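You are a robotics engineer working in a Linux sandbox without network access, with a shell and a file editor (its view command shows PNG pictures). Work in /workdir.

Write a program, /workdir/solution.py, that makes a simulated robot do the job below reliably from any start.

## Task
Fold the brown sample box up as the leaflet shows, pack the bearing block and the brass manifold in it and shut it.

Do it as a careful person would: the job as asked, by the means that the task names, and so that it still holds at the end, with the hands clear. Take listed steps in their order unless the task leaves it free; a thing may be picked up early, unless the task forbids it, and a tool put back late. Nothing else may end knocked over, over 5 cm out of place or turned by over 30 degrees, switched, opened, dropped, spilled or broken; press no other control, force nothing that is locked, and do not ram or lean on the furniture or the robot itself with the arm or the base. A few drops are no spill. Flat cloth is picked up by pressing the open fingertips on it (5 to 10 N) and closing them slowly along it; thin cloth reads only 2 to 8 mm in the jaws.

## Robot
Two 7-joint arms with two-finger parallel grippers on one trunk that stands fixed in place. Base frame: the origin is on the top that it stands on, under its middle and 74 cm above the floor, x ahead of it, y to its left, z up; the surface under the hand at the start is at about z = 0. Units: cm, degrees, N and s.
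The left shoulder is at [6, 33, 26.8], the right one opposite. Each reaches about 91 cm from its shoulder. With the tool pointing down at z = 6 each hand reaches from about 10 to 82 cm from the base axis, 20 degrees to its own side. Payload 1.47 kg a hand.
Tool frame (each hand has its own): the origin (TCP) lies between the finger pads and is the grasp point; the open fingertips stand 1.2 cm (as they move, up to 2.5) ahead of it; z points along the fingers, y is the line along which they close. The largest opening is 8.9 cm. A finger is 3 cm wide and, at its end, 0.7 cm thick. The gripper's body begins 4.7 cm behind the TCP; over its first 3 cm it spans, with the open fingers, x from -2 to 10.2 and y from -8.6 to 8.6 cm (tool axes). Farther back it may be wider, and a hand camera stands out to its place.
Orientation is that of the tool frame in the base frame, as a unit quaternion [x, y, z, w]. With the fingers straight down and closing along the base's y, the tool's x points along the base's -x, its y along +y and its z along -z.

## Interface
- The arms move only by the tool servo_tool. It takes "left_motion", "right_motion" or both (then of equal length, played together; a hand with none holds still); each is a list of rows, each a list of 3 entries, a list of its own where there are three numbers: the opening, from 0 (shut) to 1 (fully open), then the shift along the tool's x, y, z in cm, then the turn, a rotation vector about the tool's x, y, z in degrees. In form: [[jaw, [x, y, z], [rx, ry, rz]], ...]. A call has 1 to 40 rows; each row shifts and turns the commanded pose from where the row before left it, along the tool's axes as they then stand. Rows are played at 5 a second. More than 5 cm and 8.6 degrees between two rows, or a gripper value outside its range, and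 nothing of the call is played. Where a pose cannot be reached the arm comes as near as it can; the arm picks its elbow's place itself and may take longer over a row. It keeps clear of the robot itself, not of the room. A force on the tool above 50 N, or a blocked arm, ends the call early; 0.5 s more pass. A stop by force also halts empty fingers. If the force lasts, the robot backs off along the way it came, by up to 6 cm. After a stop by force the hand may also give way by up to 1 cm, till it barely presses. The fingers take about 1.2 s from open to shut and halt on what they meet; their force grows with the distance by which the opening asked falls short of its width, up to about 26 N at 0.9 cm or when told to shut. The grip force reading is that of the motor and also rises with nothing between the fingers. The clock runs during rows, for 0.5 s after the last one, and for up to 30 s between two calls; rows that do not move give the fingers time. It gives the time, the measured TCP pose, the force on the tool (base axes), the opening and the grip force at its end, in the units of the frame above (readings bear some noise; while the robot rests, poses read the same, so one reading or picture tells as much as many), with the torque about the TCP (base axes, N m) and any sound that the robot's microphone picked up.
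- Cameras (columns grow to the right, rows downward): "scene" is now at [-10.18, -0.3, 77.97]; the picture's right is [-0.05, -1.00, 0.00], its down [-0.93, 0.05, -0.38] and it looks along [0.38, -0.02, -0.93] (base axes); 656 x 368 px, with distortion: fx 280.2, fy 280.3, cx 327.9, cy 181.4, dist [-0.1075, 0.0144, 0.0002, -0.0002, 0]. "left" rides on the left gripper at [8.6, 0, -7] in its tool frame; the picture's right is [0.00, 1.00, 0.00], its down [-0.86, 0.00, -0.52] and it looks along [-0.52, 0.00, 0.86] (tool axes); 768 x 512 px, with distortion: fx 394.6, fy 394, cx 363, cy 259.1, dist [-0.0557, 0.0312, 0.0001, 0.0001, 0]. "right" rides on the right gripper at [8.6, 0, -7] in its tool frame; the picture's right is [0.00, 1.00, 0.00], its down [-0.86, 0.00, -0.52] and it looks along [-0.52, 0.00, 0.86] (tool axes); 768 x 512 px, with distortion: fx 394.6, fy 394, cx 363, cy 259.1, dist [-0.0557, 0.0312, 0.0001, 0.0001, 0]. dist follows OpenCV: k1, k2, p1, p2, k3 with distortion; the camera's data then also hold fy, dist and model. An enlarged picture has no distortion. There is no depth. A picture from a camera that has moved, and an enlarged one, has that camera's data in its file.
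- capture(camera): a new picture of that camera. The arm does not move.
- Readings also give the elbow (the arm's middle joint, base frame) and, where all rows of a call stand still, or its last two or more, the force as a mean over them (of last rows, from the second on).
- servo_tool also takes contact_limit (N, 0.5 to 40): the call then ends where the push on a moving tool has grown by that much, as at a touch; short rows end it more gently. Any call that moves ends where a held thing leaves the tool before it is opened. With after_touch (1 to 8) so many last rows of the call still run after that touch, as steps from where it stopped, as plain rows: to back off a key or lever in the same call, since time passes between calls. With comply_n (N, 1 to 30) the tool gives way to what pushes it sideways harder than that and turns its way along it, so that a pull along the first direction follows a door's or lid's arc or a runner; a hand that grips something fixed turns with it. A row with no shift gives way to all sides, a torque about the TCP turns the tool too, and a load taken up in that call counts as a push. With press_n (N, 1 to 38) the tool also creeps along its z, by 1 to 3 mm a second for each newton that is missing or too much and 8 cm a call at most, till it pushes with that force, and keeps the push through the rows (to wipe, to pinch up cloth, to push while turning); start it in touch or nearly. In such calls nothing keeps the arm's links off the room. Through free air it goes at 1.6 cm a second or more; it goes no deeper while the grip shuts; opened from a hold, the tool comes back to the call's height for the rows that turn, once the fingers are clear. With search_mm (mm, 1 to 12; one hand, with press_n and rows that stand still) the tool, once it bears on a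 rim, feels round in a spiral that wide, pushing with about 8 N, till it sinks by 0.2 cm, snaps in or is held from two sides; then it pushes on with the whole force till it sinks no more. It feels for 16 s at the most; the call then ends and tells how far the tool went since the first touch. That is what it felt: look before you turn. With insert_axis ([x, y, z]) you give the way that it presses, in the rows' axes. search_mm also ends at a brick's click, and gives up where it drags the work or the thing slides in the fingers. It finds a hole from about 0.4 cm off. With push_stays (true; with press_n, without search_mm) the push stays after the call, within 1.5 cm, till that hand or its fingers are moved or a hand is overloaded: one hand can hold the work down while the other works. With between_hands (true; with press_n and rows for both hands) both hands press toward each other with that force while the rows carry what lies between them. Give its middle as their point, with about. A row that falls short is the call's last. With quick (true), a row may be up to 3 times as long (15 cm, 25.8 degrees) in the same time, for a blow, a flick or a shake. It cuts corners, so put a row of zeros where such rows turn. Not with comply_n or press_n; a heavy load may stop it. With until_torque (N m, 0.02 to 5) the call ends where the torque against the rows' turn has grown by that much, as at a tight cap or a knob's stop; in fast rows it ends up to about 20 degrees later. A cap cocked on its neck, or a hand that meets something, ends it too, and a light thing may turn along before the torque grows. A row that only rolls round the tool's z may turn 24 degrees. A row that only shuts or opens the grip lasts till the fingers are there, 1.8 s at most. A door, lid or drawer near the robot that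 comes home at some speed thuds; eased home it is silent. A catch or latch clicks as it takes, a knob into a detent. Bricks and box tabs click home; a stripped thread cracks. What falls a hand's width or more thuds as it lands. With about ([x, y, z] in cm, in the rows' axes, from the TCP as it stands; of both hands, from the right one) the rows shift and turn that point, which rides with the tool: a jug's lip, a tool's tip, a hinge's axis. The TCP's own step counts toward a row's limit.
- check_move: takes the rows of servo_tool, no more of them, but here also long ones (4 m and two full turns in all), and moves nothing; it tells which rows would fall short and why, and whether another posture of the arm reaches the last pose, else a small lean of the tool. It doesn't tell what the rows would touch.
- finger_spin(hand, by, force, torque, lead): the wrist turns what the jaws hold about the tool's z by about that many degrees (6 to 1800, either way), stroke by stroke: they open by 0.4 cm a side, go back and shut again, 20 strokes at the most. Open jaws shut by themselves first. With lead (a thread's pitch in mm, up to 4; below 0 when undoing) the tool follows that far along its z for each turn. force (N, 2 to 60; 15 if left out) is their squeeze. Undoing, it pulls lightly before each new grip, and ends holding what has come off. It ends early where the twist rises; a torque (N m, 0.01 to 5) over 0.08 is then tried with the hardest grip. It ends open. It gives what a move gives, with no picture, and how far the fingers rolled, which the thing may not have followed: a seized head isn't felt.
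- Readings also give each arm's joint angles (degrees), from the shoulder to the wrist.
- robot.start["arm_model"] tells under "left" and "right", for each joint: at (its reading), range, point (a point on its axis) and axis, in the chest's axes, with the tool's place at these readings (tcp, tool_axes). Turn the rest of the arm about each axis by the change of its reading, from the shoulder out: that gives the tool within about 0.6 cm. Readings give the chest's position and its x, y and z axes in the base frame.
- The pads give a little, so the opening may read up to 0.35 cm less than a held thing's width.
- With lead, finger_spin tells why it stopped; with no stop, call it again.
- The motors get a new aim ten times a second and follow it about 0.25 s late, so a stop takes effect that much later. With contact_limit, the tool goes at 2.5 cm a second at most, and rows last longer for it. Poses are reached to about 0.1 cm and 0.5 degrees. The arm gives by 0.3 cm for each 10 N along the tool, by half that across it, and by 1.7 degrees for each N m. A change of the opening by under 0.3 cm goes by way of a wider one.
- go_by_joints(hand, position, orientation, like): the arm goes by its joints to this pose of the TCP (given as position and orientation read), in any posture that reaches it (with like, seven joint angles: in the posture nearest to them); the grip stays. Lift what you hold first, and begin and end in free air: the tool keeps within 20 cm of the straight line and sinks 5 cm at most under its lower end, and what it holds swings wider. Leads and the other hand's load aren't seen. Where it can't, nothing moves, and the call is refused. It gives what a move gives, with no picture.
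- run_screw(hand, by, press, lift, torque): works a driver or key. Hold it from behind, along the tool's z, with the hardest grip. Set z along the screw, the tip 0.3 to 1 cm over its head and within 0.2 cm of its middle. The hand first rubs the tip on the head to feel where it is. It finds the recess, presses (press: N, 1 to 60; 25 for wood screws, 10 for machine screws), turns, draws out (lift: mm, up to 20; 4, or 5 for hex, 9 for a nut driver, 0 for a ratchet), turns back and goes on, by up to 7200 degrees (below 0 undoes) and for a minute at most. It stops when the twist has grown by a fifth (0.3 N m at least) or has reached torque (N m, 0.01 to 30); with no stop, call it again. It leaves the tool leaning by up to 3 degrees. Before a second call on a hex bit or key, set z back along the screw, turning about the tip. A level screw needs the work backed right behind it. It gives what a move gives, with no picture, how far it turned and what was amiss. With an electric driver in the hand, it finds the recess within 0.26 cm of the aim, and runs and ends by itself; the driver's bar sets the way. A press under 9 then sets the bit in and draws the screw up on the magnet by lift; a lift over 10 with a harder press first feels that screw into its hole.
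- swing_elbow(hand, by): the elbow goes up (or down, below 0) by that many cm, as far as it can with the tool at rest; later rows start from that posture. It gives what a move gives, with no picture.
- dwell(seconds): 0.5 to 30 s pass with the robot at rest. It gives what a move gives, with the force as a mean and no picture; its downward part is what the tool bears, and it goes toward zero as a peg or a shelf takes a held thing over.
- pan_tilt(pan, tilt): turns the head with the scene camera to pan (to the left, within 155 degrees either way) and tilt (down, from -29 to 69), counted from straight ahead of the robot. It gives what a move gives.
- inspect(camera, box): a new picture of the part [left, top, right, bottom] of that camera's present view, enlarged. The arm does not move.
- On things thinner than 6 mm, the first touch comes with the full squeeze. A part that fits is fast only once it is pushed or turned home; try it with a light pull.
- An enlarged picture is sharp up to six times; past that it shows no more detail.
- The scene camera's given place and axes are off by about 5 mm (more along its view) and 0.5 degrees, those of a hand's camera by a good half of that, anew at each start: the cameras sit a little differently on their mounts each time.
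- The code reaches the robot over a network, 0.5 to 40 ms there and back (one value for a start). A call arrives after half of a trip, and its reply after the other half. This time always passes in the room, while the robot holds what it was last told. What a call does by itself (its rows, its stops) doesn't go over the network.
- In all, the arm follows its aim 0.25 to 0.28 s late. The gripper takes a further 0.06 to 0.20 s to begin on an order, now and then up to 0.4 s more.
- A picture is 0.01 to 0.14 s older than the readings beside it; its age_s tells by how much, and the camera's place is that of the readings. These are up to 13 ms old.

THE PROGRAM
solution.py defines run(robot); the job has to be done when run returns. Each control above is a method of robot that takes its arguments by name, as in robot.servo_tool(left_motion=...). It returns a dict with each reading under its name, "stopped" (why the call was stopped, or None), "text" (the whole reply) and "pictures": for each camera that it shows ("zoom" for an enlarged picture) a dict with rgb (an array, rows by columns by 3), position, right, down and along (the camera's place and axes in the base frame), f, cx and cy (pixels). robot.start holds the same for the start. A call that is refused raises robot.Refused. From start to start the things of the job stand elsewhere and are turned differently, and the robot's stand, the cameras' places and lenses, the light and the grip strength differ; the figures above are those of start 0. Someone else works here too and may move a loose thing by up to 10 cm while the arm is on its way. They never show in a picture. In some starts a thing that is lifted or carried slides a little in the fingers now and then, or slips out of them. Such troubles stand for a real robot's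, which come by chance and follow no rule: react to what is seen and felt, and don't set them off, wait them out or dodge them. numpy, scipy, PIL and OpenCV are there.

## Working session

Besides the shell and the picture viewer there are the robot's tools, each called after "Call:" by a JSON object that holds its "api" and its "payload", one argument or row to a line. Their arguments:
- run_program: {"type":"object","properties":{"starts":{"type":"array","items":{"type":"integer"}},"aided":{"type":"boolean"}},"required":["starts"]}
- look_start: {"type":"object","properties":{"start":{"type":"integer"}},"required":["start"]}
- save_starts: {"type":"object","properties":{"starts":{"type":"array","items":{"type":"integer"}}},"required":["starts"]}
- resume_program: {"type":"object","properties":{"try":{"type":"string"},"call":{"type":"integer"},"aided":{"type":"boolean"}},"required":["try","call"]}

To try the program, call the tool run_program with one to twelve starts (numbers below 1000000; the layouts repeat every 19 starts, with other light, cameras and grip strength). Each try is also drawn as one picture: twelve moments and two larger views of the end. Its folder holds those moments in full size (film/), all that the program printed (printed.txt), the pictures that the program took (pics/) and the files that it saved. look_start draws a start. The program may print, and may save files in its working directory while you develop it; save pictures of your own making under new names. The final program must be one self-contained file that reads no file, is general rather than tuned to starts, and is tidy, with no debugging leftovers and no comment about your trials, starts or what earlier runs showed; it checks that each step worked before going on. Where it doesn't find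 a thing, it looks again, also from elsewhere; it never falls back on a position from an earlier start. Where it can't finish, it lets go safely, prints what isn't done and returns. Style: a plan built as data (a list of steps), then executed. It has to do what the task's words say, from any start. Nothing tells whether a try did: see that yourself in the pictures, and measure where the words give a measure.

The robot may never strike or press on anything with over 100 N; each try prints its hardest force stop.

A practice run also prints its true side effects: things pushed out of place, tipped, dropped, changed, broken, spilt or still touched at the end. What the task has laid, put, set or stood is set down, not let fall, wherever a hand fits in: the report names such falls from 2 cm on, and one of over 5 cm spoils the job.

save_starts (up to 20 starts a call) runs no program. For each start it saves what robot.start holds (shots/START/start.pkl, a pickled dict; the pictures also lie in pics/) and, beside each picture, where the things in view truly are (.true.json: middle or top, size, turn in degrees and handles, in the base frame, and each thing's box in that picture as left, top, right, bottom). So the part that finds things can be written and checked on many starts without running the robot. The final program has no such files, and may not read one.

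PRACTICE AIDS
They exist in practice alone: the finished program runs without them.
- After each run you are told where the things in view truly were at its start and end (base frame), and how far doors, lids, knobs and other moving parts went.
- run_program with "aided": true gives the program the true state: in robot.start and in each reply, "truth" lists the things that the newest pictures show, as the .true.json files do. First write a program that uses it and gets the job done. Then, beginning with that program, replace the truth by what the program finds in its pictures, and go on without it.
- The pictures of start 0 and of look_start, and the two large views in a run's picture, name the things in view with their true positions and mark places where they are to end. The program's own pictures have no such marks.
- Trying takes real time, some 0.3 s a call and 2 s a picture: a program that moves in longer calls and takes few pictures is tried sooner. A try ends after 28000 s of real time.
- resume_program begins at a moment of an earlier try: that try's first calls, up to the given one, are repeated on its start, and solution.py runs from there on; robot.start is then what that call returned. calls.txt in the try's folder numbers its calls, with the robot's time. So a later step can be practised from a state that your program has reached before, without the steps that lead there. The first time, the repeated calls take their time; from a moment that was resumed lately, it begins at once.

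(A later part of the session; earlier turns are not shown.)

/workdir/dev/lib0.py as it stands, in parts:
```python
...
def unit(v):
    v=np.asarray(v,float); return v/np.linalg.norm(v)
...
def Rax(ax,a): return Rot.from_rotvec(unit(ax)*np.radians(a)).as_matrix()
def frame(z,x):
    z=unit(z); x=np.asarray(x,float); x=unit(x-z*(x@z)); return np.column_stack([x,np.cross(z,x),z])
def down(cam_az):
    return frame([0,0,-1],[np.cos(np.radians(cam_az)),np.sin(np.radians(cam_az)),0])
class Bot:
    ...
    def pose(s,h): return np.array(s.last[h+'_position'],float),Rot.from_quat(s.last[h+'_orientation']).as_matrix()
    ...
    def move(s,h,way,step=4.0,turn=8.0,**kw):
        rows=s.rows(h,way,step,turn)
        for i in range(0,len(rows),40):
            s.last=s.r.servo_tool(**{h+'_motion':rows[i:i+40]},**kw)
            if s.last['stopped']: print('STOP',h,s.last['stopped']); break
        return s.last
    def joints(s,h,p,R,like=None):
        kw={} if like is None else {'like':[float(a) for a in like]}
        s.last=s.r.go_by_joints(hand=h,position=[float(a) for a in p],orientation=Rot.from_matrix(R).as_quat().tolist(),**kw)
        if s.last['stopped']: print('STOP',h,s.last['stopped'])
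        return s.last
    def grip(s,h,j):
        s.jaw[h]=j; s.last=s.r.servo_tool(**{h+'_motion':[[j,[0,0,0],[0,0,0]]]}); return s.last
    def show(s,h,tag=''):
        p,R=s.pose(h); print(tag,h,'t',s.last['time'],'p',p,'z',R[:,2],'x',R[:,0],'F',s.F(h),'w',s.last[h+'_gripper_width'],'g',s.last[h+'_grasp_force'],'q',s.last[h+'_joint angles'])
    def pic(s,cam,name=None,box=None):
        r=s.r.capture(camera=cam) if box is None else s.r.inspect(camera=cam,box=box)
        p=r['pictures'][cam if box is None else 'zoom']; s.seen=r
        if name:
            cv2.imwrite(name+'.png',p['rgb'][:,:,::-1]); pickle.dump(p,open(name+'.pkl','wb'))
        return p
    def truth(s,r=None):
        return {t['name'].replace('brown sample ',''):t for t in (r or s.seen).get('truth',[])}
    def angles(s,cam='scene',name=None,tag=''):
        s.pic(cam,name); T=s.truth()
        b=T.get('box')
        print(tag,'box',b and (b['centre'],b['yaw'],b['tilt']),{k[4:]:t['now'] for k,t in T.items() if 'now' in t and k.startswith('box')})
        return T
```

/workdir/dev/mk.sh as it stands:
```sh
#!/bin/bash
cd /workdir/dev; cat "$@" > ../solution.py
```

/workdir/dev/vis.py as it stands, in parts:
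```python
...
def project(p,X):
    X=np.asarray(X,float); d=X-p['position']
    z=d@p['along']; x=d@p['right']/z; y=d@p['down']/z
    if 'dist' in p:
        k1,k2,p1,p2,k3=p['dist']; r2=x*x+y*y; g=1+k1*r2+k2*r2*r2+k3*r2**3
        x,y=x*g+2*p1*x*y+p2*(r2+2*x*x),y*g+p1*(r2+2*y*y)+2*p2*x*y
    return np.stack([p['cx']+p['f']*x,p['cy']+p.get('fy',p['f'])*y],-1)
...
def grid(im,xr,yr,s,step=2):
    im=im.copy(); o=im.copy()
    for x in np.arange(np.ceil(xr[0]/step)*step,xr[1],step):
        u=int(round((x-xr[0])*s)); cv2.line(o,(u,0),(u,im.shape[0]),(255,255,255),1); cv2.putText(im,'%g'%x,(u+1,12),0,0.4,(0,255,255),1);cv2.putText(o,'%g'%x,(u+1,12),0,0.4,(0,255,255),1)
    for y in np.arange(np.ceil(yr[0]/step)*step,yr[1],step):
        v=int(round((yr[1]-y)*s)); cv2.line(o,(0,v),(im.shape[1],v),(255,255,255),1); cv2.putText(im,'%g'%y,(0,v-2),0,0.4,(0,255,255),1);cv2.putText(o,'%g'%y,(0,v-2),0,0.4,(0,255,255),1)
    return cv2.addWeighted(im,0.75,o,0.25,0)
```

```bash
cd /workdir/dev; cat > kin0.py <<'EOF'
class Arm:
    def __init__(s,start,h):
        m=start['arm_model'][h]; s.h=h
        c=np.array([0,0,26.8])
        s.at=np.array(m['at']); s.lim=np.array(m['range']); s.pt=np.array(m['point'])+c
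        s.ax=np.array([unit(a) for a in m['axis']]); s.tcp=np.array(m['tcp'])+c
        s.R=Rot.from_matrix(np.array(m['tool_axes']).T).as_matrix()
    def fk(s,q):
        R=np.eye(3); t=np.zeros(3); P=np.empty((7,3)); A=np.empty((7,3))
        Q=Rot.from_rotvec(s.ax*np.radians(np.asarray(q)-s.at)[:,None]).as_matrix()
        for i in range(7):
            P[i]=R@s.pt[i]+t; A[i]=R@s.ax[i]
            R=R@Q[i]; t=P[i]-R@s.pt[i]
        return R@s.tcp+t,R@s.R,P,A
    def ik(s,p,R,q,it=60):
        q=np.array(q,float)
        for _ in range(it):
            t,Q,P,A=s.fk(q)
            e=np.r_[p-t,20*Rot.from_matrix(R@Q.T).as_rotvec()]
            if np.linalg.norm(e)<0.02: break
            J=np.vstack([np.cross(A,t-P).T,20*A.T])
            free=np.ones(7)
            for _ in range(3):
                Jf=J*free; d=np.degrees(Jf.T@np.linalg.solve(Jf@Jf.T+2*np.eye(6),e))
                d*=min(1,20/max(abs(d).max(),1e-9))
                hit=((q+d<s.lim[:,0]+2)&(d<0))|((q+d>s.lim[:,1]-2)&(d>0))
                if not (hit&(free>0)).any(): break
                free[hit]=0
            q=np.clip(q+d,s.lim[:,0]+2,s.lim[:,1]-2)
        return q,np.linalg.norm(e)
EOF
cat > t.py <<'EOF'
exec(open('lib0.py').read()+open('kin0.py').read())
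st=pickle.load(open('../shots/13/start.pkl','rb'))
for h in ('left','right'):
    A=Arm(st,h); t,R,P,X=A.fk(np.zeros(7)); print(t,R,P,X,sep='\n')
A=Arm(st,'left')
for tilt in (20,35,50):
  for c in ([25,20,35],[35,15,35],[45,15,35]):
    R=down(90)@Rax([0,1,0],-tilt); p=np.array(c)-R@np.array([8.6,0,-7]); print(tilt,c,R[:,2],A.ik(p,R,A.at))
EOF
python3 t.py
```

```text
[ -4.1   33.   115.03]
[[-1.  0. -0.]
 [-0. -1.  0.]
 [-0.  0.  1.]]
[[  6.    33.    26.8 ]
 [  6.    33.    26.8 ]
 [  6.    33.    56.1 ]
 [ 11.25  33.    56.11]
 [  3.5   32.99  90.36]
 [  3.5   32.99  90.36]
 [ -4.1   33.   100.06]]
[[ 0.  0. -1.]
 [ 0.  1.  0.]
 [ 0.  0. -1.]
 [-0.  1. -0.]
 [-0.  0. -1.]
 [ 0.  1. -0.]
 [ 0. -0. -1.]]
[ -4.11 -32.99 115.03]
[[-1. -0. -0.]
 [ 0. -1.  0.]
 [-0.  0.  1.]]
[[  6.   -33.    26.8 ]
 [  6.   -33.    26.8 ]
 [  6.   -33.    56.1 ]
 [ 11.25 -33.    56.1 ]
 [  3.5  -32.99  90.35]
 [  3.5  -32.99  90.35]
 [ -4.11 -32.99 100.05]]
[[ 0.  0.  1.]
 [ 0.  1.  0.]
 [-0. -0.  1.]
 [ 0.  1. -0.]
 [-0.  0.  1.]
 [ 0.  1. -0.]
 [-0.  0.  1.]]
20 [25, 20, 35] [-0.   -0.34 -0.94] (array([ 138.64,  -95.84,  -37.59,  140.37,  -55.27,  106.55, -163.05]), np.float64(0.0006780857736457264))
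20 [35, 15, 35] [-0.   -0.34 -0.94] (array([ 149.  ,  -95.93,  -44.54,  124.35,  -69.31,  110.3 , -171.99]), np.float64(0.002407211762455378))
20 [45, 15, 35] [-0.   -0.34 -0.94] (array([ 164.97, -105.02,  -34.24,  113.19,  -85.74,  128.32, -161.98]), np.float64(6.484284731169964))
35 [25, 20, 35] [-0.   -0.57 -0.82] (array([ 136.68, -106.08,  -33.58,  145.14,  -58.87,   99.83, -164.64]), np.float64(0.0009844517697467166))
35 [35, 15, 35] [-0.   -0.57 -0.82] (array([ 147.75, -106.14,  -39.72,  129.77,  -73.17,  103.59, -172.96]), np.float64(0.011376109237218953))
35 [45, 15, 35] [-0.   -0.57 -0.82] (array([ 151.07,  -99.04,  -42.12,  118.58,  -80.37,  105.71, -161.98]), np.float64(7.248783077678174))
50 [25, 20, 35] [-0.   -0.77 -0.64] (array([ 122.88, -110.54,  -36.48,  151.46,  -56.49,   82.45, -172.17]), np.float64(0.004824624263250413))
50 [35, 15, 35] [-0.   -0.77 -0.64] (array([ 135.16,  -99.9 ,  -43.44,  137.74,  -71.94,   82.89, -161.98]), np.float64(4.668441305398792))
50 [45, 15, 35] [-0.   -0.77 -0.64] (array([ 145.73, -106.04,  -41.1 ,  125.66,  -82.88,   93.28, -161.98]), np.float64(7.457564185512083))
```

```bash
cd /workdir/dev; cat >> kin0.py <<'EOF'
    def best(s,p,R,ref,n=25):
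        rng=np.random.default_rng(0); out=[]
        for i in range(n):
            q0=np.array(ref,float) if i==0 else np.array([rng.uniform(-90,90),rng.uniform(-50,50),rng.uniform(-60,60),rng.uniform(60,150),rng.uniform(-170,170),rng.uniform(-60,120),rng.uniform(-170,170)])
            q,e=s.ik(np.array(p,float),R,q0)
            if e<0.1 and s.fk(q)[2][3][2]>35: out.append((np.abs(q-ref).sum(),q))
        return min(out,key=lambda a:a[0])[1] if out else None
EOF
cat > e2.py <<'EOF'
def run(robot):
    b=Bot(robot); A=Arm(robot.start,'left')
    b.move('right',[([25,-25,20],down(180))]); b.show('right')
    def cam(c,along,up):
        R=frame(along,up)@Rax([0,1,0],31.1); p=np.array(c)-R@np.array([8.6,0,-7])
        q=A.best(p,R,b.last['left_joint angles']); print(q)
        try: b.joints('left',p,R,q)
        except Exception as e: print(e)
        b.show('left')
    cam([25,10,32],[0,-1,-0.4],[0,0,1])
    k=0
    for az in (180,270):
        b.move('right',[([25,-25,20],down(az))])
        for j in (1,0):
            b.grip('right',j); P=b.pic('left','g%d'%k); P['tool']=b.pose('right'); pickle.dump(P,open('g%d.pkl'%k,'wb')); k+=1
    b.move('right',[([35,-28,30],down(180))])
    cam([25,8,40],[-0.5,-0.3,-0.5],[0,-1,1]); b.pic('left','post')
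    cam([40,35,40],[0,-1,-0.8],[0,0,1]); b.pic('left','leafside')
EOF
./mk.sh lib0.py kin0.py e2.py
```

```text
(no output)
```

Call:
{"api": "run_program", "payload": {
  "starts": [13],
  "aided": true
}}

```text
start 13: the program ran to its end; ended at 22 s after 17 calls; force stops 0; side effects: none; picture: runs/005_start13/film.png
truly, at the start (base frame, cm): brown sample box middle [15.6, -2.5, 0.2], turned 7.0 degrees; bearing block middle [56.1, -35.2, 0.9], turned -60.0 degrees; brown sample box inside top [15.6, -2.4, 0.3], turned 7.0 degrees; brass manifold middle [26.1, 29.0, 0.9], turned -147.0 degrees; leaflet middle [44.9, 3.0, 13.3], turned -92.0 degrees; brown sample box right back ear middle [25.6, 9.5, 0.2], turned to 0.0 degrees (shut 90.0, open 0.0); stapler arm middle [39.5, -30.9, 4.1], turned to -0.0 degrees (shut 0.0, open 9.0); brown sample box right side middle [26.9, -1.1, 0.2], turned to -0.0 degrees (shut 90.0, open 0.0); brown sample box right front ear middle [28.2, -11.8, 0.2], turned to -0.0 degrees (shut 90.0, open 0.0); brown sample box right lid wing middle [23.1, 20.2, 0.2], turned to 0.0 degrees (shut 90.0, open 0.0); stapler middle [39.5, -31.0, 1.6], turned 77.0 degrees; brown sample box back wall middle [14.2, 8.3, 0.2], turned to -0.0 degrees (shut 90.0, open 0.0); brown sample box inner wall middle [17.7, -19.5, 0.2], turned to -0.0 degrees (shut 90.0, open 0.0); brown sample box wall top middle [17.3, -16.5, 0.2], turned to -0.0 degrees (shut 90.0, open 0.0); brown sample box front wall middle [16.9, -13.4, 0.2], turned to -0.0 degrees (shut 90.0, open 0.0); brown sample box lid middle [12.9, 18.6, 0.2], turned to 0.0 degrees (shut 90.0, open 0.0)
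truly, at the end (base frame, cm): brown sample box middle [15.6, -2.5, 0.2], turned 7.0 degrees; bearing block middle [56.1, -35.2, 0.9], turned -60.0 degrees; brown sample box inside top [15.6, -2.4, 0.3], turned 7.0 degrees; brass manifold middle [26.1, 29.0, 0.9], turned -147.0 degrees; stapler arm middle [39.5, -30.9, 4.1], turned to -0.0 degrees (shut 0.0, open 9.0); stapler middle [39.5, -31.0, 1.6], turned 77.0 degrees; brown sample box right front ear middle [28.2, -11.8, 0.2], turned to -0.0 degrees (shut 90.0, open 0.0); leaflet middle [44.9, 3.0, 13.3], turned -92.0 degrees; brown sample box inner wall middle [17.7, -19.5, 0.2], turned to -0.0 degrees (shut 90.0, open 0.0); brown sample box right lid wing middle [23.1, 20.2, 0.2], turned to 0.0 degrees (shut 90.0, open 0.0); brown sample box wall top middle [17.3, -16.5, 0.2], turned to -0.0 degrees (shut 90.0, open 0.0); brown sample box front wall middle [16.9, -13.4, 0.2], turned to -0.0 degrees (shut 90.0, open 0.0); notebook middle [50.0, 51.0, 0.7], turned -82.0 degrees; brown sample box right back ear middle [25.6, 9.5, 0.2], turned to 0.0 degrees (shut 90.0, open 0.0); brown sample box right side middle [26.9, -1.1, 0.2], turned to -0.0 degrees (shut 90.0, open 0.0); brown sample box lid flap middle [11.7, 28.5, 0.2], turned to 0.0 degrees (shut 90.0, open 0.0)
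truly, parts that move: brown sample box right back ear turns from 90 (shut) to 0 (open) degrees: 0 at the start, 0 to 0 on the way, 0 at the end; stapler arm turns from 0 (shut) to 9 (open) degrees: -0 at the start, -0 to -0 on the way, -0 at the end; brown sample box right side turns from 90 (shut) to 0 (open) degrees: -0 at the start, -0 to -0 on the way, -0 at the end; brown sample box right front ear turns from 90 (shut) to 0 (open) degrees: -0 at the start, -0 to -0 on the way, -0 at the end; brown sample box right lid wing turns from 90 (shut) to 0 (open) degrees: 0 at the start, 0 to 0 on the way, 0 at the end; brown sample box back wall turns from 90 (shut) to 0 (open) degrees: -0 at the start, -0 to -0 on the way, -0 at the end; brown sample box inner wall turns from 90 (shut) to 0 (open) degrees: -0 at the start, -0 to -0 on the way, -0 at the end; brown sample box wall top turns from 90 (shut) to 0 (open) degrees: -0 at the start, -0 to -0 on the way, -0 at the end
 right t 1.6 p [ 24.96 -25.06  19.88] z [ 0.  0. -1.] x [-1.  0. -0.] F [-0.2 -0.7 -0.1] w 8.89 g 0.2 q [49.3, -62.6, -22.0, 163.7, -19.9, 77.7, -136.9]
[  41.26  -16.64  -22.5   172.99  109.22   85.86 -160.94]
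 left t 4.6 p [24.99  1.76 24.59] z [-0.   -0.99  0.16] x [-0.    0.16  0.99] F [ 0.3 -0.1 -0.9] w 8.92 g 0.2 q [40.8, -16.5, -22.2, 172.9, 108.9, 86.1, -161.0]
[ 37.53 -30.92 -21.6  153.98  57.29  92.76 -97.41]
 left t 19.9 p [18.64  6.88 30.99] z [-0.62 -0.75 -0.25] x [ 0.23 -0.47  0.85] F [0.8 0.4 0.5] w 8.92 g 0.0 q [37.1, -31.0, -21.3, 154.1, 57.5, 92.8, -97.6]
[  35.1    -5.33  -68.1   133.56   58.09  105.56 -136.81]
 left t 21.6 p [40.01 29.24 30.51] z [ 0.   -0.99 -0.13] x [-0.   -0.13  0.99] F [ 1.  -0.4  0.1] w 8.92 g 0.1 q [33.0, -4.7, -66.2, 133.4, 58.2, 106.1, -137.3]
```

```bash
cd /workdir/dev; python3 -c "
from vis import *
ims=[]
for k in range(4):
    p=pickle.load(open(f'../runs/005_start13/g{k}.pkl','rb')); t,R=p['tool']
    ax=R[:,0] if k<2 else R[:,1]; s=18
    U,V=np.meshgrid(np.arange(-12,12,1/s),np.arange(-22,4,1/s))
    uv=project(p,t+U[...,None]*ax+V[...,None]*R[:,2]).astype(np.float32)
    im=cv2.remap(p['rgb'][:,:,::-1],uv[...,0],uv[...,1],cv2.INTER_CUBIC)
    im=(255*(im/255.)**0.6).astype(np.uint8)
    ims.append(grid(im,(-12,12),(-4,22),s))
a=np.hstack([ims[1],ims[2],ims[3]])
b=np.hstack([cv2.resize(cv2.imread(f'../runs/005_start13/{n}.png'),(648,432)) for n in ('post','leafside')])
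cv2.imwrite('../v/a.png',np.vstack([a,b]))
"
```

```text
(no output)
```

View /workdir/v/a.png

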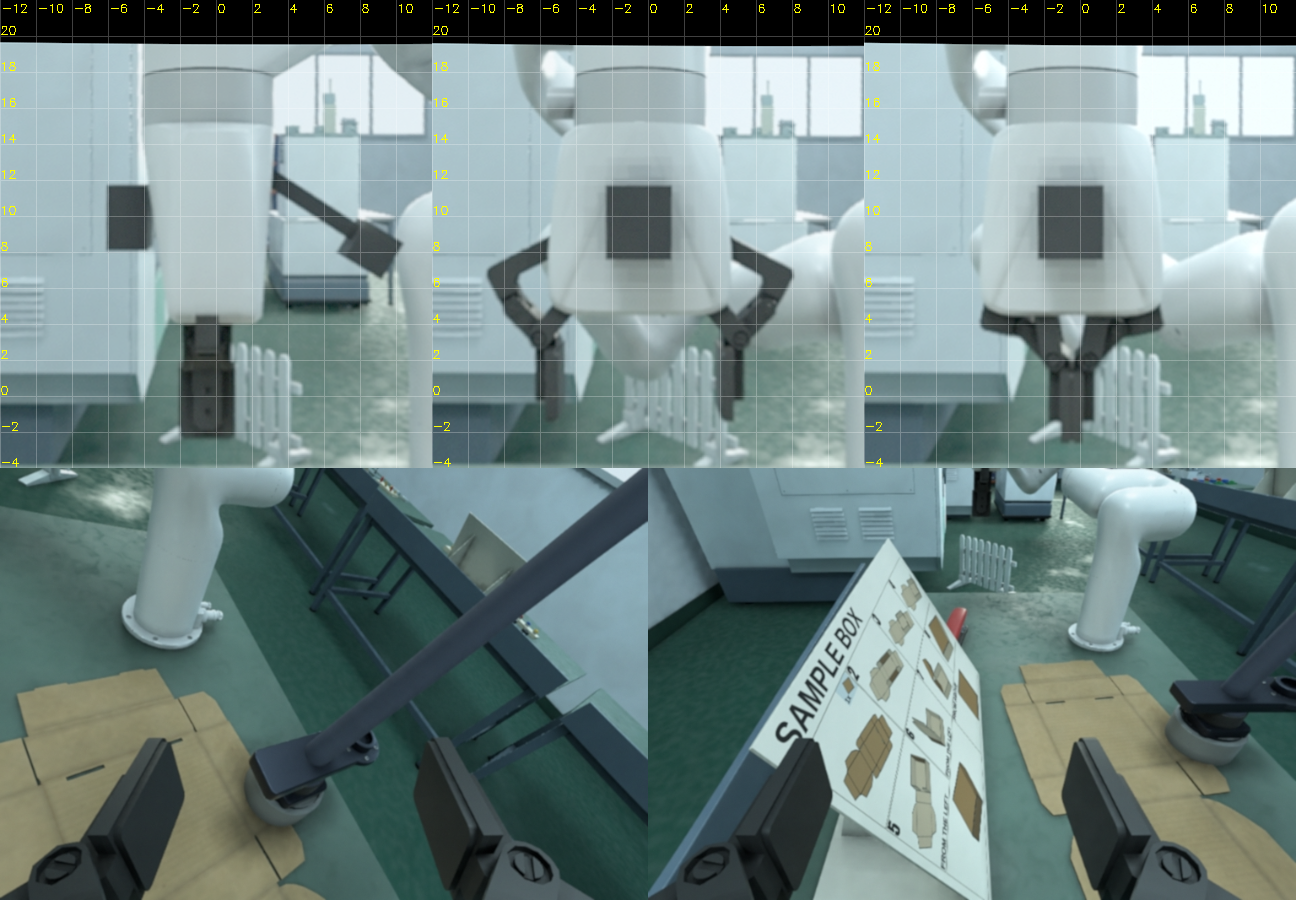

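```bash
cd /workdir/dev; cat > e3.py <<'EOF'
def run(robot):
    b=Bot(robot); A=Arm(robot.start,'right'); h='right'
    b.angles(tag='start')
    b.grip(h,0)
    R=down(90)
    b.move(h,[([36,-45,30],down(135)),([22,-20,30],down(100)),([13,-14,15],R)]); b.show(h)
    b.move(h,[([9,-15,4],R)]); b.show(h)
    b.move(h,[([9,-15,1.5],R)],contact_limit=6); b.show(h); print(b.last['text'][:300])
    for i in range(3):
        b.last=robot.servo_tool(right_motion=[[0,[0,0,0],[0,0,0]]]*3); b.show(h,'still')
    b.last=robot.servo_tool(right_motion=[[0,[0,0,0],[0,0,0]]]*5,press_n=8); b.show(h,'press')
    b.last=robot.servo_tool(right_motion=[[0,[0,0,0],[0,0,0]]]*3); b.show(h,'still')
    for i in range(4):
        b.last=robot.servo_tool(right_motion=[[0,list(R.T@[0.5,0.25,0]),[0,0,0]]]*4,press_n=8); b.show(h,'drag')
        b.angles()
    for i in range(3):
        b.last=robot.servo_tool(right_motion=[[0,[0,0,0],[0,0,-2]]]*4,press_n=8); b.show(h,'turn')
        b.angles()
    for i in range(4):
        b.last=robot.servo_tool(right_motion=[[0,list(R.T@[0,-1,0]),[0,0,0]]]*2,press_n=8); b.show(h,'drag')
        b.angles()
EOF
./mk.sh lib0.py kin0.py e3.py
cat > pr.sh <<'EOF'
#!/bin/bash
# print the newest try's output
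d=$(ls -dt /workdir/runs/*/ | head -1); cat $d/printed.txt | cut -c1-${1:-220}
EOF
chmod +x pr.sh
```

```text
(no output)
```

Call:
{"api": "run_program", "payload": {
  "starts": [4],
  "aided": true
}}

```text
start 4: the program ran to its end; ended at 24 s after 32 calls; force stops 0; side effects: none; picture: runs/006_start4/film.png
truly, at the start (base frame, cm): brown sample box middle [3.3, -16.3, 0.2], turned -6.0 degrees; bearing block middle [53.3, -41.4, 0.9], turned -67.0 degrees; brown sample box inside top [3.4, -16.1, 0.3], turned -6.0 degrees; brass manifold middle [23.4, 36.6, 0.9], turned -153.0 degrees; leaflet middle [34.7, 4.6, 13.3], turned -87.0 degrees; stapler arm middle [34.5, -35.9, 4.1], turned to -0.0 degrees (shut 0.0, open 9.0); stapler middle [34.5, -36.0, 1.6], turned 77.0 degrees; brown sample box right back ear middle [15.8, -6.8, 0.2], turned to 0.0 degrees (shut 90.0, open 0.0); brown sample box right side middle [14.7, -17.5, 0.2], turned to -0.0 degrees (shut 90.0, open 0.0); brown sample box right lid wing middle [15.8, 4.2, 0.2], turned to 0.0 degrees (shut 90.0, open 0.0)
truly, at the end (base frame, cm): brown sample box middle [3.3, -16.3, 0.2], turned -6.0 degrees; bearing block middle [53.3, -41.4, 0.9], turned -67.0 degrees; brown sample box inside top [3.4, -16.1, 0.3], turned -6.0 degrees; brass manifold middle [23.4, 36.6, 0.9], turned -153.0 degrees; stapler arm middle [34.5, -35.9, 4.1], turned to -0.0 degrees (shut 0.0, open 9.0); stapler middle [34.5, -36.0, 1.6], turned 77.0 degrees; leaflet middle [34.7, 4.6, 13.3], turned -87.0 degrees; brown sample box right front ear middle [13.6, -28.2, 0.2], turned to -0.0 degrees (shut 90.0, open 0.0); brown sample box right side middle [14.7, -17.5, 0.2],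 turned to -0.0 degrees (shut 90.0, open 0.0); brown sample box front wall middle [2.2, -27.2, 0.2], turned to -0.0 degrees (shut 90.0, open 0.0); brown sample box wall top middle [1.9, -30.2, 0.2], turned to -0.0 degrees (shut 90.0, open 0.0); brown sample box inner wall middle [1.6, -33.3, 0.2], turned to -0.0 degrees (shut 90.0, open 0.0); brown sample box back wall middle [4.5, -5.4, 0.2], turned to -0.0 degrees (shut 90.0, open 0.0); brown sample box right lid wing middle [15.8, 4.2, 0.2], turned to 0.0 degrees (shut 90.0, open 0.0); brown sample box left front ear middle [-9.1, -25.8, 0.2], turned to -0.0 degrees (shut 90.0, open 0.0); brown sample box left side middle [-8.0, -15.1, 0.2], turned to -0.0 degrees (shut 90.0, open 0.0)
truly, parts that move: stapler arm turns from 0 (shut) to 9 (open) degrees: -0 at the start, -0 to -0 on the way, -0 at the end; brown sample box right back ear turns from 90 (shut) to 0 (open) degrees: 0 at the start, 0 to 0 on the way, 0 at the end; brown sample box right side turns from 90 (shut) to 0 (open) degrees: -0 at the start, -0 to -0 on the way, -0 at the end; brown sample box right lid wing turns from 90 (shut) to 0 (open) degrees: 0 at the start, 0 to 0 on the way, 0 at the end; brown sample box right front ear turns from 90 (shut) to 0 (open) degrees: -0 at the start, -0 to -0 on the way, -0 at the end; brown sample box front wall turns from 90 (shut) to 0 (open) degrees: -0 at the start, -0 to -0 on the way, -0 at the end; brown sample box wall top turns from 90 (shut) to 0 (open) degrees: -0 at the start, -0 to -0 on the way, -0 at the end; brown sample box inner wall turns from 90 (shut) to 0 (open) degrees: -0 at the start, -0 to -0 on the way, -0 at the end
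.3] w 0.0 g 22.2 q [-105.3, -115.0, 17.1, 137.5, 36.9, 153.7, 170.6]
 box ([3.3, -16.3, 0.2], -6.0, 0) {'right side': -0.0, 'front wall': -0.0, 'wall top': -0.0, 'inner wall': -0.0, 'back wall': -0.0, 'right lid wing': 0.0, 'left side': -0.0, 'lid': 0.0, 'left front ear': -0.0}
turn right t 18.9 p [ 23.   -21.76  26.75] z [-0. -0. -1.] x [-0.48  0.88 -0.  ] F [ 0.   0.4 -0.3] w 0.0 g 22.3 q [-102.5, -116.4, 18.8, 139.5, 38.8, 152.6, 165.9]
 box ([3.3, -16.3, 0.2], -6.0, 0) {'right side': -0.0, 'front wall': -0.0, 'wall top': -0.0, 'inner wall': -0.0, 'back wall': -0.0, 'right lid wing': 0.0, 'left side': -0.0, 'lid': 0.0, 'left front ear': -0.0}
turn right t 20.1 p [ 23.   -21.79  26.19] z [-0.  0. -1.] x [-0.56  0.83  0.  ] F [0.5 0.  0.2] w 0.0 g 21.6 q [-95.5, -115.5, 22.5, 141.5, 41.5, 148.9, 167.7]
 box ([3.3, -16.3, 0.2], -6.0, 0) {'front wall': -0.0, 'wall top': -0.0, 'inner wall': -0.0, 'back wall': -0.0, 'right lid wing': 0.0, 'left side': -0.0, 'lid': 0.0, 'left front ear': -0.0, 'left back ear': 0.0}
drag right t 21.0 p [ 24.16 -23.41  25.66] z [ 0.  0. -1.] x [-0.56  0.83  0.  ] F [ 0.4 -0.3 -0.7] w 0.0 g 22.0 q [-97.1, -115.4, 24.5, 143.0, 43.4, 146.9, 166.2]
 box ([3.3, -16.3, 0.2], -6.0, 0) {'front wall': -0.0, 'wall top': -0.0, 'inner wall': -0.0, 'back wall': -0.0, 'right lid wing': 0.0, 'left side': -0.0, 'left front ear': -0.0, 'lid': 0.0, 'left back ear': 0.0}
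drag right t 22.0 p [ 25.2  -25.1   25.17] z [ 0.  0. -1.] x [-0.56  0.83  0.  ] F [ 0.6  0.3 -0.8] w 0.0 g 21.7 q [-98.8, -114.8, 26.8, 144.0, 45.2, 144.8, 164.7]
 box ([3.3, -16.3, 0.2], -6.0, 0) {'right side': -0.0, 'front wall': -0.0, 'wall top': -0.0, 'inner wall': -0.0, 'back wall': -0.0, 'right lid wing': 0.0, 'left front ear': -0.0, 'left side': -0.0, 'lid': 0.0}
drag right t 23.0 p [ 26.34 -26.74  24.61] z [ 0.  0. -1.] x [-0.56  0.83  0.  ] F [0.5 0.2 0.1] w 0.0 g 22.2 q [-100.5, -114.4, 29.2, 144.8, 47.3, 142.8, 163.4]
 box ([3.3, -16.3, 0.2], -6.0, 0) {'right side': -0.0, 'front wall': -0.0, 'wall top': -0.0, 'inner wall': -0.0, 'back wall': -0.0, 'right lid wing': 0.0, 'left front ear': -0.0, 'left side': -0.0}
drag right t 24.0 p [ 27.46 -28.41  24.12] z [ 0.  0. -1.] x [-0.56  0.83  0.  ] F [-0.8  0.   0.1] w 0.0 g 21.7 q [-102.3, -113.7, 31.7, 145.3, 49.6, 140.8, 162.1]
 box ([3.3, -16.3, 0.2], -6.0, 0) {'right side': -0.0, 'front wall': -0.0, 'wall top': -0.0, 'inner wall': -0.0, 'back wall': -0.0, 'right lid wing': 0.0, 'left front ear': -0.0, 'left side': -0.0}
```

```bash
cd /workdir/dev; ./pr.sh 170 | head -32
```

```text
start box ([3.3, -16.3, 0.2], -6.0, 0) {'right back ear': 0.0, 'right side': -0.0, 'right lid wing': 0.0}
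 right t 5.3 p [ 23.11 -21.81  29.94] z [ 0.   -0.01 -1.  ] x [-0.21  0.98 -0.01] F [0.3 0.  0. ] w 0.0 g 22.4 q [-108.4, -111.2, 15.1, 133.5, 34.5, 154.1, 175.4]
 right t 6.1 p [ 23.01 -21.82  29.74] z [ 0. -0. -1.] x [-0.22  0.98 -0.  ] F [-0.2  0.1  0.3] w 0.0 g 22.1 q [-108.2, -111.5, 15.2, 133.9, 34.4, 154.1, 175.2]
 right t 6.8 p [ 23.01 -21.81  29.76] z [ 0. -0. -1.] x [-0.22  0.98 -0.  ] F [0.6 0.2 0.7] w 0.0 g 22.2 q [-108.2, -111.5, 15.2, 133.9, 34.4, 154.1, 175.2]
time: 6.8
left_position: [45.41, -8.86, 26.33]
left_orientation: [0.0, 1.0, 0.0, 0.0]
left_contact_force: [-0.3, -0.2, -0.4]
left_moment: [0.03, -0.02, -0.01]
left_gripper_width: 8.86
left_grasp_force: 0.1
left_joint angles: [43.6, 19.7, 3.9, 85.7, -1.4, 74.7, -132.5]
left_elbow: [16.45, 22.77, 52.3
still right t 8.0 p [ 23.01 -21.81  29.76] z [ 0. -0. -1.] x [-0.22  0.98 -0.  ] F [ 0.  -0.6 -0.8] w 0.0 g 22.3 q [-108.2, -111.5, 15.2, 133.9, 34.4, 154.1, 175.2]
still right t 9.1 p [ 23.01 -21.81  29.75] z [ 0. -0. -1.] x [-0.22  0.98 -0.  ] F [-1.1  0.5  0. ] w 0.0 g 22.3 q [-108.2, -111.5, 15.2, 133.9, 34.4, 154.1, 175.2]
still right t 10.3 p [ 23.01 -21.81  29.76] z [ 0. -0. -1.] x [-0.22  0.98 -0.  ] F [-0.6  0.3 -0.1] w 0.0 g 21.9 q [-108.2, -111.5, 15.2, 133.9, 34.4, 154.1, 175.2]
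press right t 11.8 p [ 22.99 -21.73  28.79] z [ 0. -0. -1.] x [-0.22  0.98 -0.  ] F [-1.   0.7 -0.6] w 0.0 g 22.6 q [-108.3, -113.5, 15.4, 135.3, 34.9, 154.7, 175.3]
still right t 13.0 p [ 22.99 -21.73  28.8 ] z [ 0. -0. -1.] x [-0.22  0.98 -0.  ] F [ 0.7 -1.  -0.5] w 0.0 g 22.0 q [-108.3, -113.5, 15.4, 135.3, 34.9, 154.7, 175.3]
drag right t 13.7 p [ 22.99 -21.73  28.8 ] z [ 0. -0. -1.] x [-0.22  0.98 -0.  ] F [-0.3  0.2 -0.5] w 0.0 g 22.4 q [-108.3, -113.5, 15.4, 135.3, 34.9, 154.7, 175.3]
 box ([3.3, -16.3, 0.2], -6.0, 0) {'right side': -0.0, 'right front ear': -0.0, 'front wall': -0.0, 'wall top': -0.0, 'inner wall': -0.0, 'back wall': -0.0, 'right lid wi
drag right t 14.5 p [ 22.99 -21.73  28.8 ] z [ 0. -0. -1.] x [-0.22  0.98 -0.  ] F [-0.7  0.8 -1.1] w 0.0 g 22.2 q [-108.3, -113.5, 15.4, 135.3, 34.9, 154.7, 175.3]
 box ([3.3, -16.3, 0.2], -6.0, 0) {'right side': -0.0, 'right front ear': -0.0, 'front wall': -0.0, 'wall top': -0.0, 'inner wall': -0.0, 'back wall': -0.0, 'right lid wi
drag right t 15.3 p [ 22.99 -21.73  28.8 ] z [ 0. -0. -1.] x [-0.22  0.98 -0.  ] F [-0.5  0.7  0. ] w 0.0 g 21.8 q [-108.3, -113.5, 15.4, 135.3, 34.9, 154.7, 175.3]
 box ([3.3, -16.3, 0.2], -6.0, 0) {'right side': -0.0, 'right front ear': -0.0, 'front wall': -0.0, 'wall top': -0.0, 'inner wall': -0.0, 'back wall': -0.0, 'right lid wi
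drag right t 16.1 p [ 22.99 -21.73  28.8 ] z [ 0. -0. -1.] x [-0.22  0.98 -0.  ] F [0.4 0.8 0.2] w 0.0 g 22.7 q [-108.3, -113.5, 15.4, 135.3, 34.9, 154.7, 175.3]
 box ([3.3, -16.3, 0.2], -6.0, 0) {'right side': -0.0, 'right front ear': -0.0, 'front wall': -0.0, 'wall top': -0.0, 'inner wall': -0.0, 'back wall': -0.0, 'right lid wi
turn right t 17.5 p [ 23.   -21.72  27.77] z [-0. -0. -1.] x [-0.35  0.94 -0.  ] F [-0.3 -0.2 -0.3] w 0.0 g 22.2 q [-105.3, -115.0, 17.1, 137.5, 36.9, 153.7, 170.6]
 box ([3.3, -16.3, 0.2], -6.0, 0) {'right side': -0.0, 'front wall': -0.0, 'wall top': -0.0, 'inner wall': -0.0, 'back wall': -0.0, 'right lid wing': 0.0, 'left side': -0
turn right t 18.9 p [ 23.   -21.76  26.75] z [-0. -0. -1.] x [-0.48  0.88 -0.  ] F [ 0.   0.4 -0.3] w 0.0 g 22.3 q [-102.5, -116.4, 18.8, 139.5, 38.8, 152.6, 165.9]
 box ([3.3, -16.3, 0.2], -6.0, 0) {'right side': -0.0, 'front wall': -0.0, 'wall top': -0.0, 'inner wall': -0.0, 'back wall': -0.0, 'right lid wing': 0.0, 'left side': -0
turn right t 20.1 p [ 23.   -21.79  26.19] z [-0.  0. -1.] x [-0.56  0.83  0.  ] F [0.5 0.  0.2] w 0.0 g 21.6 q [-95.5, -115.5, 22.5, 141.5, 41.5, 148.9, 167.7]
 box ([3.3, -16.3, 0.2], -6.0, 0) {'front wall': -0.0, 'wall top': -0.0, 'inner wall': -0.0, 'back wall': -0.0, 'right lid wing': 0.0, 'left side': -0.0, 'lid': 0.0, 'lef
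```

```bash
cd /workdir/dev; cat >> kin0.py <<'EOF'
    def natural(s,p,R):
        """posture with the elbow up, in the plane of the wrist"""
        w=np.array(p)-R[:,2]*24.7; sg=s.ax[0][2]
        bear=np.degrees(np.arctan2(w[1]-s.pt[0][1],w[0]-s.pt[0][0]))
        best=None
        for q7 in (-120,0,120):
            q0=np.array([sg*bear,-10,0,120,0,70,q7]); q,e=s.ik(np.array(p,float),R,q0)
            c=e*1000+np.abs(q-q0)[:6].sum()
            if best is None or c<best[0]: best=(c,q,e)
        return best[1],best[2]
LOG=open('log.txt','w')
def log(*a): print(*a,file=LOG,flush=True)
def goto(b,h,p,R):
    q,e=Arm(b.r.start,h).natural(p,R)
    if e>0.1: log('IK fails',p,e)
    b.joints(h,p,R,q)
EOF
sed -i 's/print(/log(/g' lib0.py
sed -i 's#printed.txt#printed.txt $d/log.txt#' pr.sh
cat > e3.py <<'EOF'
def run(robot):
    b=Bot(robot); A=Arm(robot.start,'right'); h='right'
    b.angles(tag='start')
    b.grip(h,0)
    R=down(0)
    goto(b,h,[30,-35,35],down(0)); b.show(h)
    b.move(h,[([15,-15,25],R),([12,-14,15],R)]); b.show(h)
    b.move(h,[([9,-13,4],R)]); b.show(h)
    b.move(h,[([9,-13,1.5],R)],contact_limit=6); b.show(h); 
    for i in range(2):
        b.last=robot.servo_tool(right_motion=[[0,[0,0,0],[0,0,0]]]*3); b.show(h,'still')
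    b.last=robot.servo_tool(right_motion=[[0,[0,0,0],[0,0,0]]]*5,press_n=8); b.show(h,'press')
    b.last=robot.servo_tool(right_motion=[[0,[0,0,0],[0,0,0]]]*3); b.show(h,'still')
    def box(): b.pic('scene'); t=b.truth()['box']; log('    ',t['centre'],t['yaw'])
    for i in range(3):
        b.last=robot.servo_tool(right_motion=[[0,list(R.T@[0.5,0.25,0]),[0,0,0]]]*4,press_n=8); b.show(h,'drag')
        box()
    for i in range(2):
        b.last=robot.servo_tool(right_motion=[[0,[0,0,0],[0,0,-2]]]*4,press_n=8); b.show(h,'turn')
        box()
    for i in range(3):
        b.last=robot.servo_tool(right_motion=[[0,list(R.T@[0,-1,0]),[0,0,0]]]*2,press_n=8); b.show(h,'drag')
        box()
EOF
./mk.sh lib0.py kin0.py e3.py
```

```text
(no output)
```

Call:
{"api": "run_program", "payload": {
  "starts": [4],
  "aided": true
}}

```text
start 4: the program ran to its end; ended at 27 s after 26 calls; force stops 0; side effects: sb box is still touched; sb box right side is still touched; picture: runs/007_start4/film.png
truly, at the start (base frame, cm): brown sample box middle [3.3, -16.3, 0.2], turned -6.0 degrees; bearing block middle [53.3, -41.4, 0.9], turned -67.0 degrees; brown sample box inside top [3.4, -16.1, 0.3], turned -6.0 degrees; brass manifold middle [23.4, 36.6, 0.9], turned -153.0 degrees; leaflet middle [34.7, 4.6, 13.3], turned -87.0 degrees; stapler arm middle [34.5, -35.9, 4.1], turned to -0.0 degrees (shut 0.0, open 9.0); stapler middle [34.5, -36.0, 1.6], turned 77.0 degrees; brown sample box right back ear middle [15.8, -6.8, 0.2], turned to 0.0 degrees (shut 90.0, open 0.0); brown sample box right side middle [14.7, -17.5, 0.2], turned to -0.0 degrees (shut 90.0, open 0.0); brown sample box right lid wing middle [15.8, 4.2, 0.2], turned to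 0.0 degrees (shut 90.0, open 0.0)
truly, at the end (base frame, cm): brown sample box middle [8.0, -18.1, 0.2], turned -7.0 degrees; bearing block middle [53.3, -41.4, 0.9], turned -67.0 degrees; brown sample box inside top [8.0, -17.9, 0.3], turned -7.0 degrees; brass manifold middle [23.4, 36.6, 0.9], turned -153.0 degrees; brown sample box right side middle [19.3, -19.4, 0.2], turned to 0.1 degrees (shut 90.0, open 0.0); brown sample box right back ear middle [20.6, -8.7, 0.2], turned to 0.2 degrees (shut 90.0, open 0.0); brown sample box back wall middle [9.3, -7.2, 0.2], turned to 0.0 degrees (shut 90.0, open 0.0); brown sample box right front ear middle [18.1, -30.1, 0.2], turned to 0.0 degrees (shut 90.0, open 0.0); brown sample box front wall middle [6.7, -28.9, 0.2], turned to 0.0 degrees (shut 90.0, open 0.0); brown sample box right lid wing middle [20.8, 2.2, 0.2], turned to 0.1 degrees (shut 90.0, open 0.0); brown sample box wall top middle [6.4, -32.0, 0.2], turned to 0.0 degrees (shut 90.0, open 0.0); brown sample box lid middle [10.5, 3.1, 0.2], turned to -0.0 degrees (shut 90.0, open 0.0); brown sample box left side middle [-3.3, -16.7, 0.2], turned to 0.0 degrees (shut 90.0, open 0.0); brown sample box left back ear middle [-2.0, -6.0, 0.2], turned to 0.1 degrees (shut 90.0, open 0.0); brown sample box inner wall middle [6.0, -35.0, 0.2], turned to 0.0 degrees (shut 90.0, open 0.0); brown sample box left front ear middle [-4.6, -27.4, 0.2], turned to -0.0 degrees (shut 90.0, open 0.0)
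truly, parts that move: stapler arm turns from 0 (shut) to 9 (open) degrees: -0 at the start, -0 to -0 on the way, -0 at the end; brown sample box right back ear turns from 90 (shut) to 0 (open) degrees: 0 at the start, 0 to 0.2 on the way, 0.2 at the end; brown sample box right side turns from 90 (shut) to 0 (open) degrees: -0 at the start, -0 to 0.1 on the way, 0.1 at the end; brown sample box right lid wing turns from 90 (shut) to 0 (open) degrees: 0 at the start, 0 to 0.1 on the way, 0.1 at the end; brown sample box right front ear turns from 90 (shut) to 0 (open) degrees: -0 at the start, -0 to -0 on the way, 0 at the end; brown sample box back wall turns from 90 (shut) to 0 (open) degrees: -0 at the start, -0 to -0 on the way, 0 at the end; brown sample box front wall turns from 90 (shut) to 0 (open) degrees: -0 at the start, -0 to 0.1 on the way, 0 at the end; brown sample box wall top turns from 90 (shut) to 0 (open) degrees: -0 at the start, -0 to -0 on the way, 0 at the end
```

```bash
cd /workdir/dev; ./pr.sh 170 | head -32
```

```text
start box ([3.3, -16.3, 0.2], -6.0, 0) {'right back ear': 0.0, 'right side': -0.0, 'right lid wing': 0.0}
 right t 5.6 p [ 30.   -34.96  35.01] z [ 0. -0. -1.] x [ 1. -0.  0.] F [0.3 0.  0. ] w 0.0 g 22.4 q [-3.8, -46.4, -0.5, 134.5, -0.4, 91.7, -4.1]
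 right t 8.1 p [ 12.   -14.09  15.2 ] z [-0. -0. -1.] x [ 1.  0. -0.] F [-0.1 -0.1  0.3] w 0.0 g 22.1 q [20.4, -80.7, 46.6, 168.0, 45.8, 89.2, 28.9]
 right t 10.8 p [  8.71 -13.05   3.79] z [-0.01  0.   -1.  ] x [ 1.   -0.   -0.01] F [ 0.3 -1.  -0.2] w 0.0 g 22.4 q [115.1, -41.0, -53.4, 179.1, -52.2, 41.4, 113.9]
STOP right stopped in row 1 (right hand): the force on the tool changed by as much as was asked; the commanded pose now lies on the row's line, as far along as the tool g
 right t 12.1 p [  8.88 -12.98   2.75] z [ 0.    0.01 -1.  ] x [ 1. -0.  0.] F [ 0.7 -0.8  1.5] w 0.0 g 22.5 q [115.5, -35.6, -54.7, 179.2, -54.3, 35.9, 114.9]
still right t 13.2 p [  8.88 -12.99   2.75] z [ 0.    0.01 -1.  ] x [ 1. -0.  0.] F [0.4 0.5 0.2] w 0.0 g 22.2 q [115.5, -35.6, -54.6, 179.2, -54.3, 35.9, 115.0]
still right t 14.4 p [  8.88 -12.99   2.75] z [ 0.    0.01 -1.  ] x [ 1. -0.  0.] F [0.6 0.9 1.3] w 0.0 g 22.0 q [115.5, -35.6, -54.6, 179.2, -54.3, 35.9, 115.0]
press right t 15.9 p [  8.88 -12.95   2.73] z [ 0.  0. -1.] x [ 1. -0.  0.] F [ 0.7 -2.6  7.5] w 0.0 g 22.1 q [115.6, -35.2, -54.6, 179.1, -54.0, 35.6, 114.8]
still right t 17.1 p [  8.88 -12.94   2.73] z [ 0.  0. -1.] x [ 1. -0.  0.] F [-0.1 -2.5  7.8] w 0.0 g 22.1 q [115.6, -35.2, -54.6, 179.1, -54.0, 35.6, 114.8]
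drag right t 18.4 p [ 10.87 -11.91   2.73] z [ 0.  0. -1.] x [ 1. -0. -0.] F [-0.3 -2.6  3.5] w 0.0 g 22.4 q [116.0, -32.1, -57.8, 176.3, -53.3, 34.0, 110.7]
     [4.4, -15.6, 0.2] -6.0
drag right t 19.8 p [ 12.9  -10.97   2.72] z [ 0.  0. -1.] x [ 1. -0. -0.] F [-1.6 -1.6  4.5] w 0.0 g 21.8 q [116.9, -29.1, -61.1, 173.5, -52.2, 32.6, 106.6]
     [5.6, -15.0, 0.2] -5.0
drag right t 21.2 p [14.82 -9.97  2.72] z [ 0.  0. -1.] x [ 1. -0.  0.] F [-2.2 -2.5  9.3] w 0.0 g 22.0 q [118.9, -26.0, -64.5, 170.7, -50.2, 31.0, 102.8]
     [6.7, -14.4, 0.2] -5.0
turn right t 22.6 p [14.92 -9.86  2.72] z [ 0.    0.01 -1.  ] x [0.99 0.14 0.  ] F [-0.9  0.6  3.3] w 0.0 g 21.6 q [119.7, -26.4, -65.6, 170.4, -51.2, 31.2, 95.3]
     [6.8, -14.4, 0.2] -5.0
turn right t 24.0 p [14.94 -9.81  2.72] z [ 0.    0.01 -1.  ] x [0.96 0.27 0.01] F [-0.8  1.8  7. ] w 0.0 g 21.9 q [120.3, -27.0, -66.6, 170.3, -52.4, 31.4, 88.1]
     [6.8, -14.4, 0.2] -5.0
drag right t 25.0 p [ 15.56 -11.57   2.73] z [ 0.    0.01 -1.  ] x [0.96 0.28 0.01] F [-0.9  3.2  8.1] w 0.0 g 22.3 q [113.5, -30.6, -65.0, 172.8, -55.5, 33.6, 86.2]
     [7.2, -15.5, 0.2] -5.0
drag right t 26.0 p [ 16.16 -13.53   2.73] z [ 0.    0.01 -1.  ] x [0.96 0.27 0.01] F [-0.8  3.2  9. ] w 0.0 g 21.7 q [105.8, -34.8, -63.6, 175.4, -58.5, 36.4, 83.4]
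     [7.6, -16.8, 0.2] -6.0
drag right t 27.0 p [ 16.67 -15.46   2.72] z [ 0.    0.01 -1.  ] x [0.96 0.27 0.  ] F [-1.9  3.7  8.6] w 0.0 g 22.4 q [98.2, -39.2, -62.7, 177.9, -60.7, 39.6, 79.6]
     [8.0, -18.1, 0.2] -7.0
```

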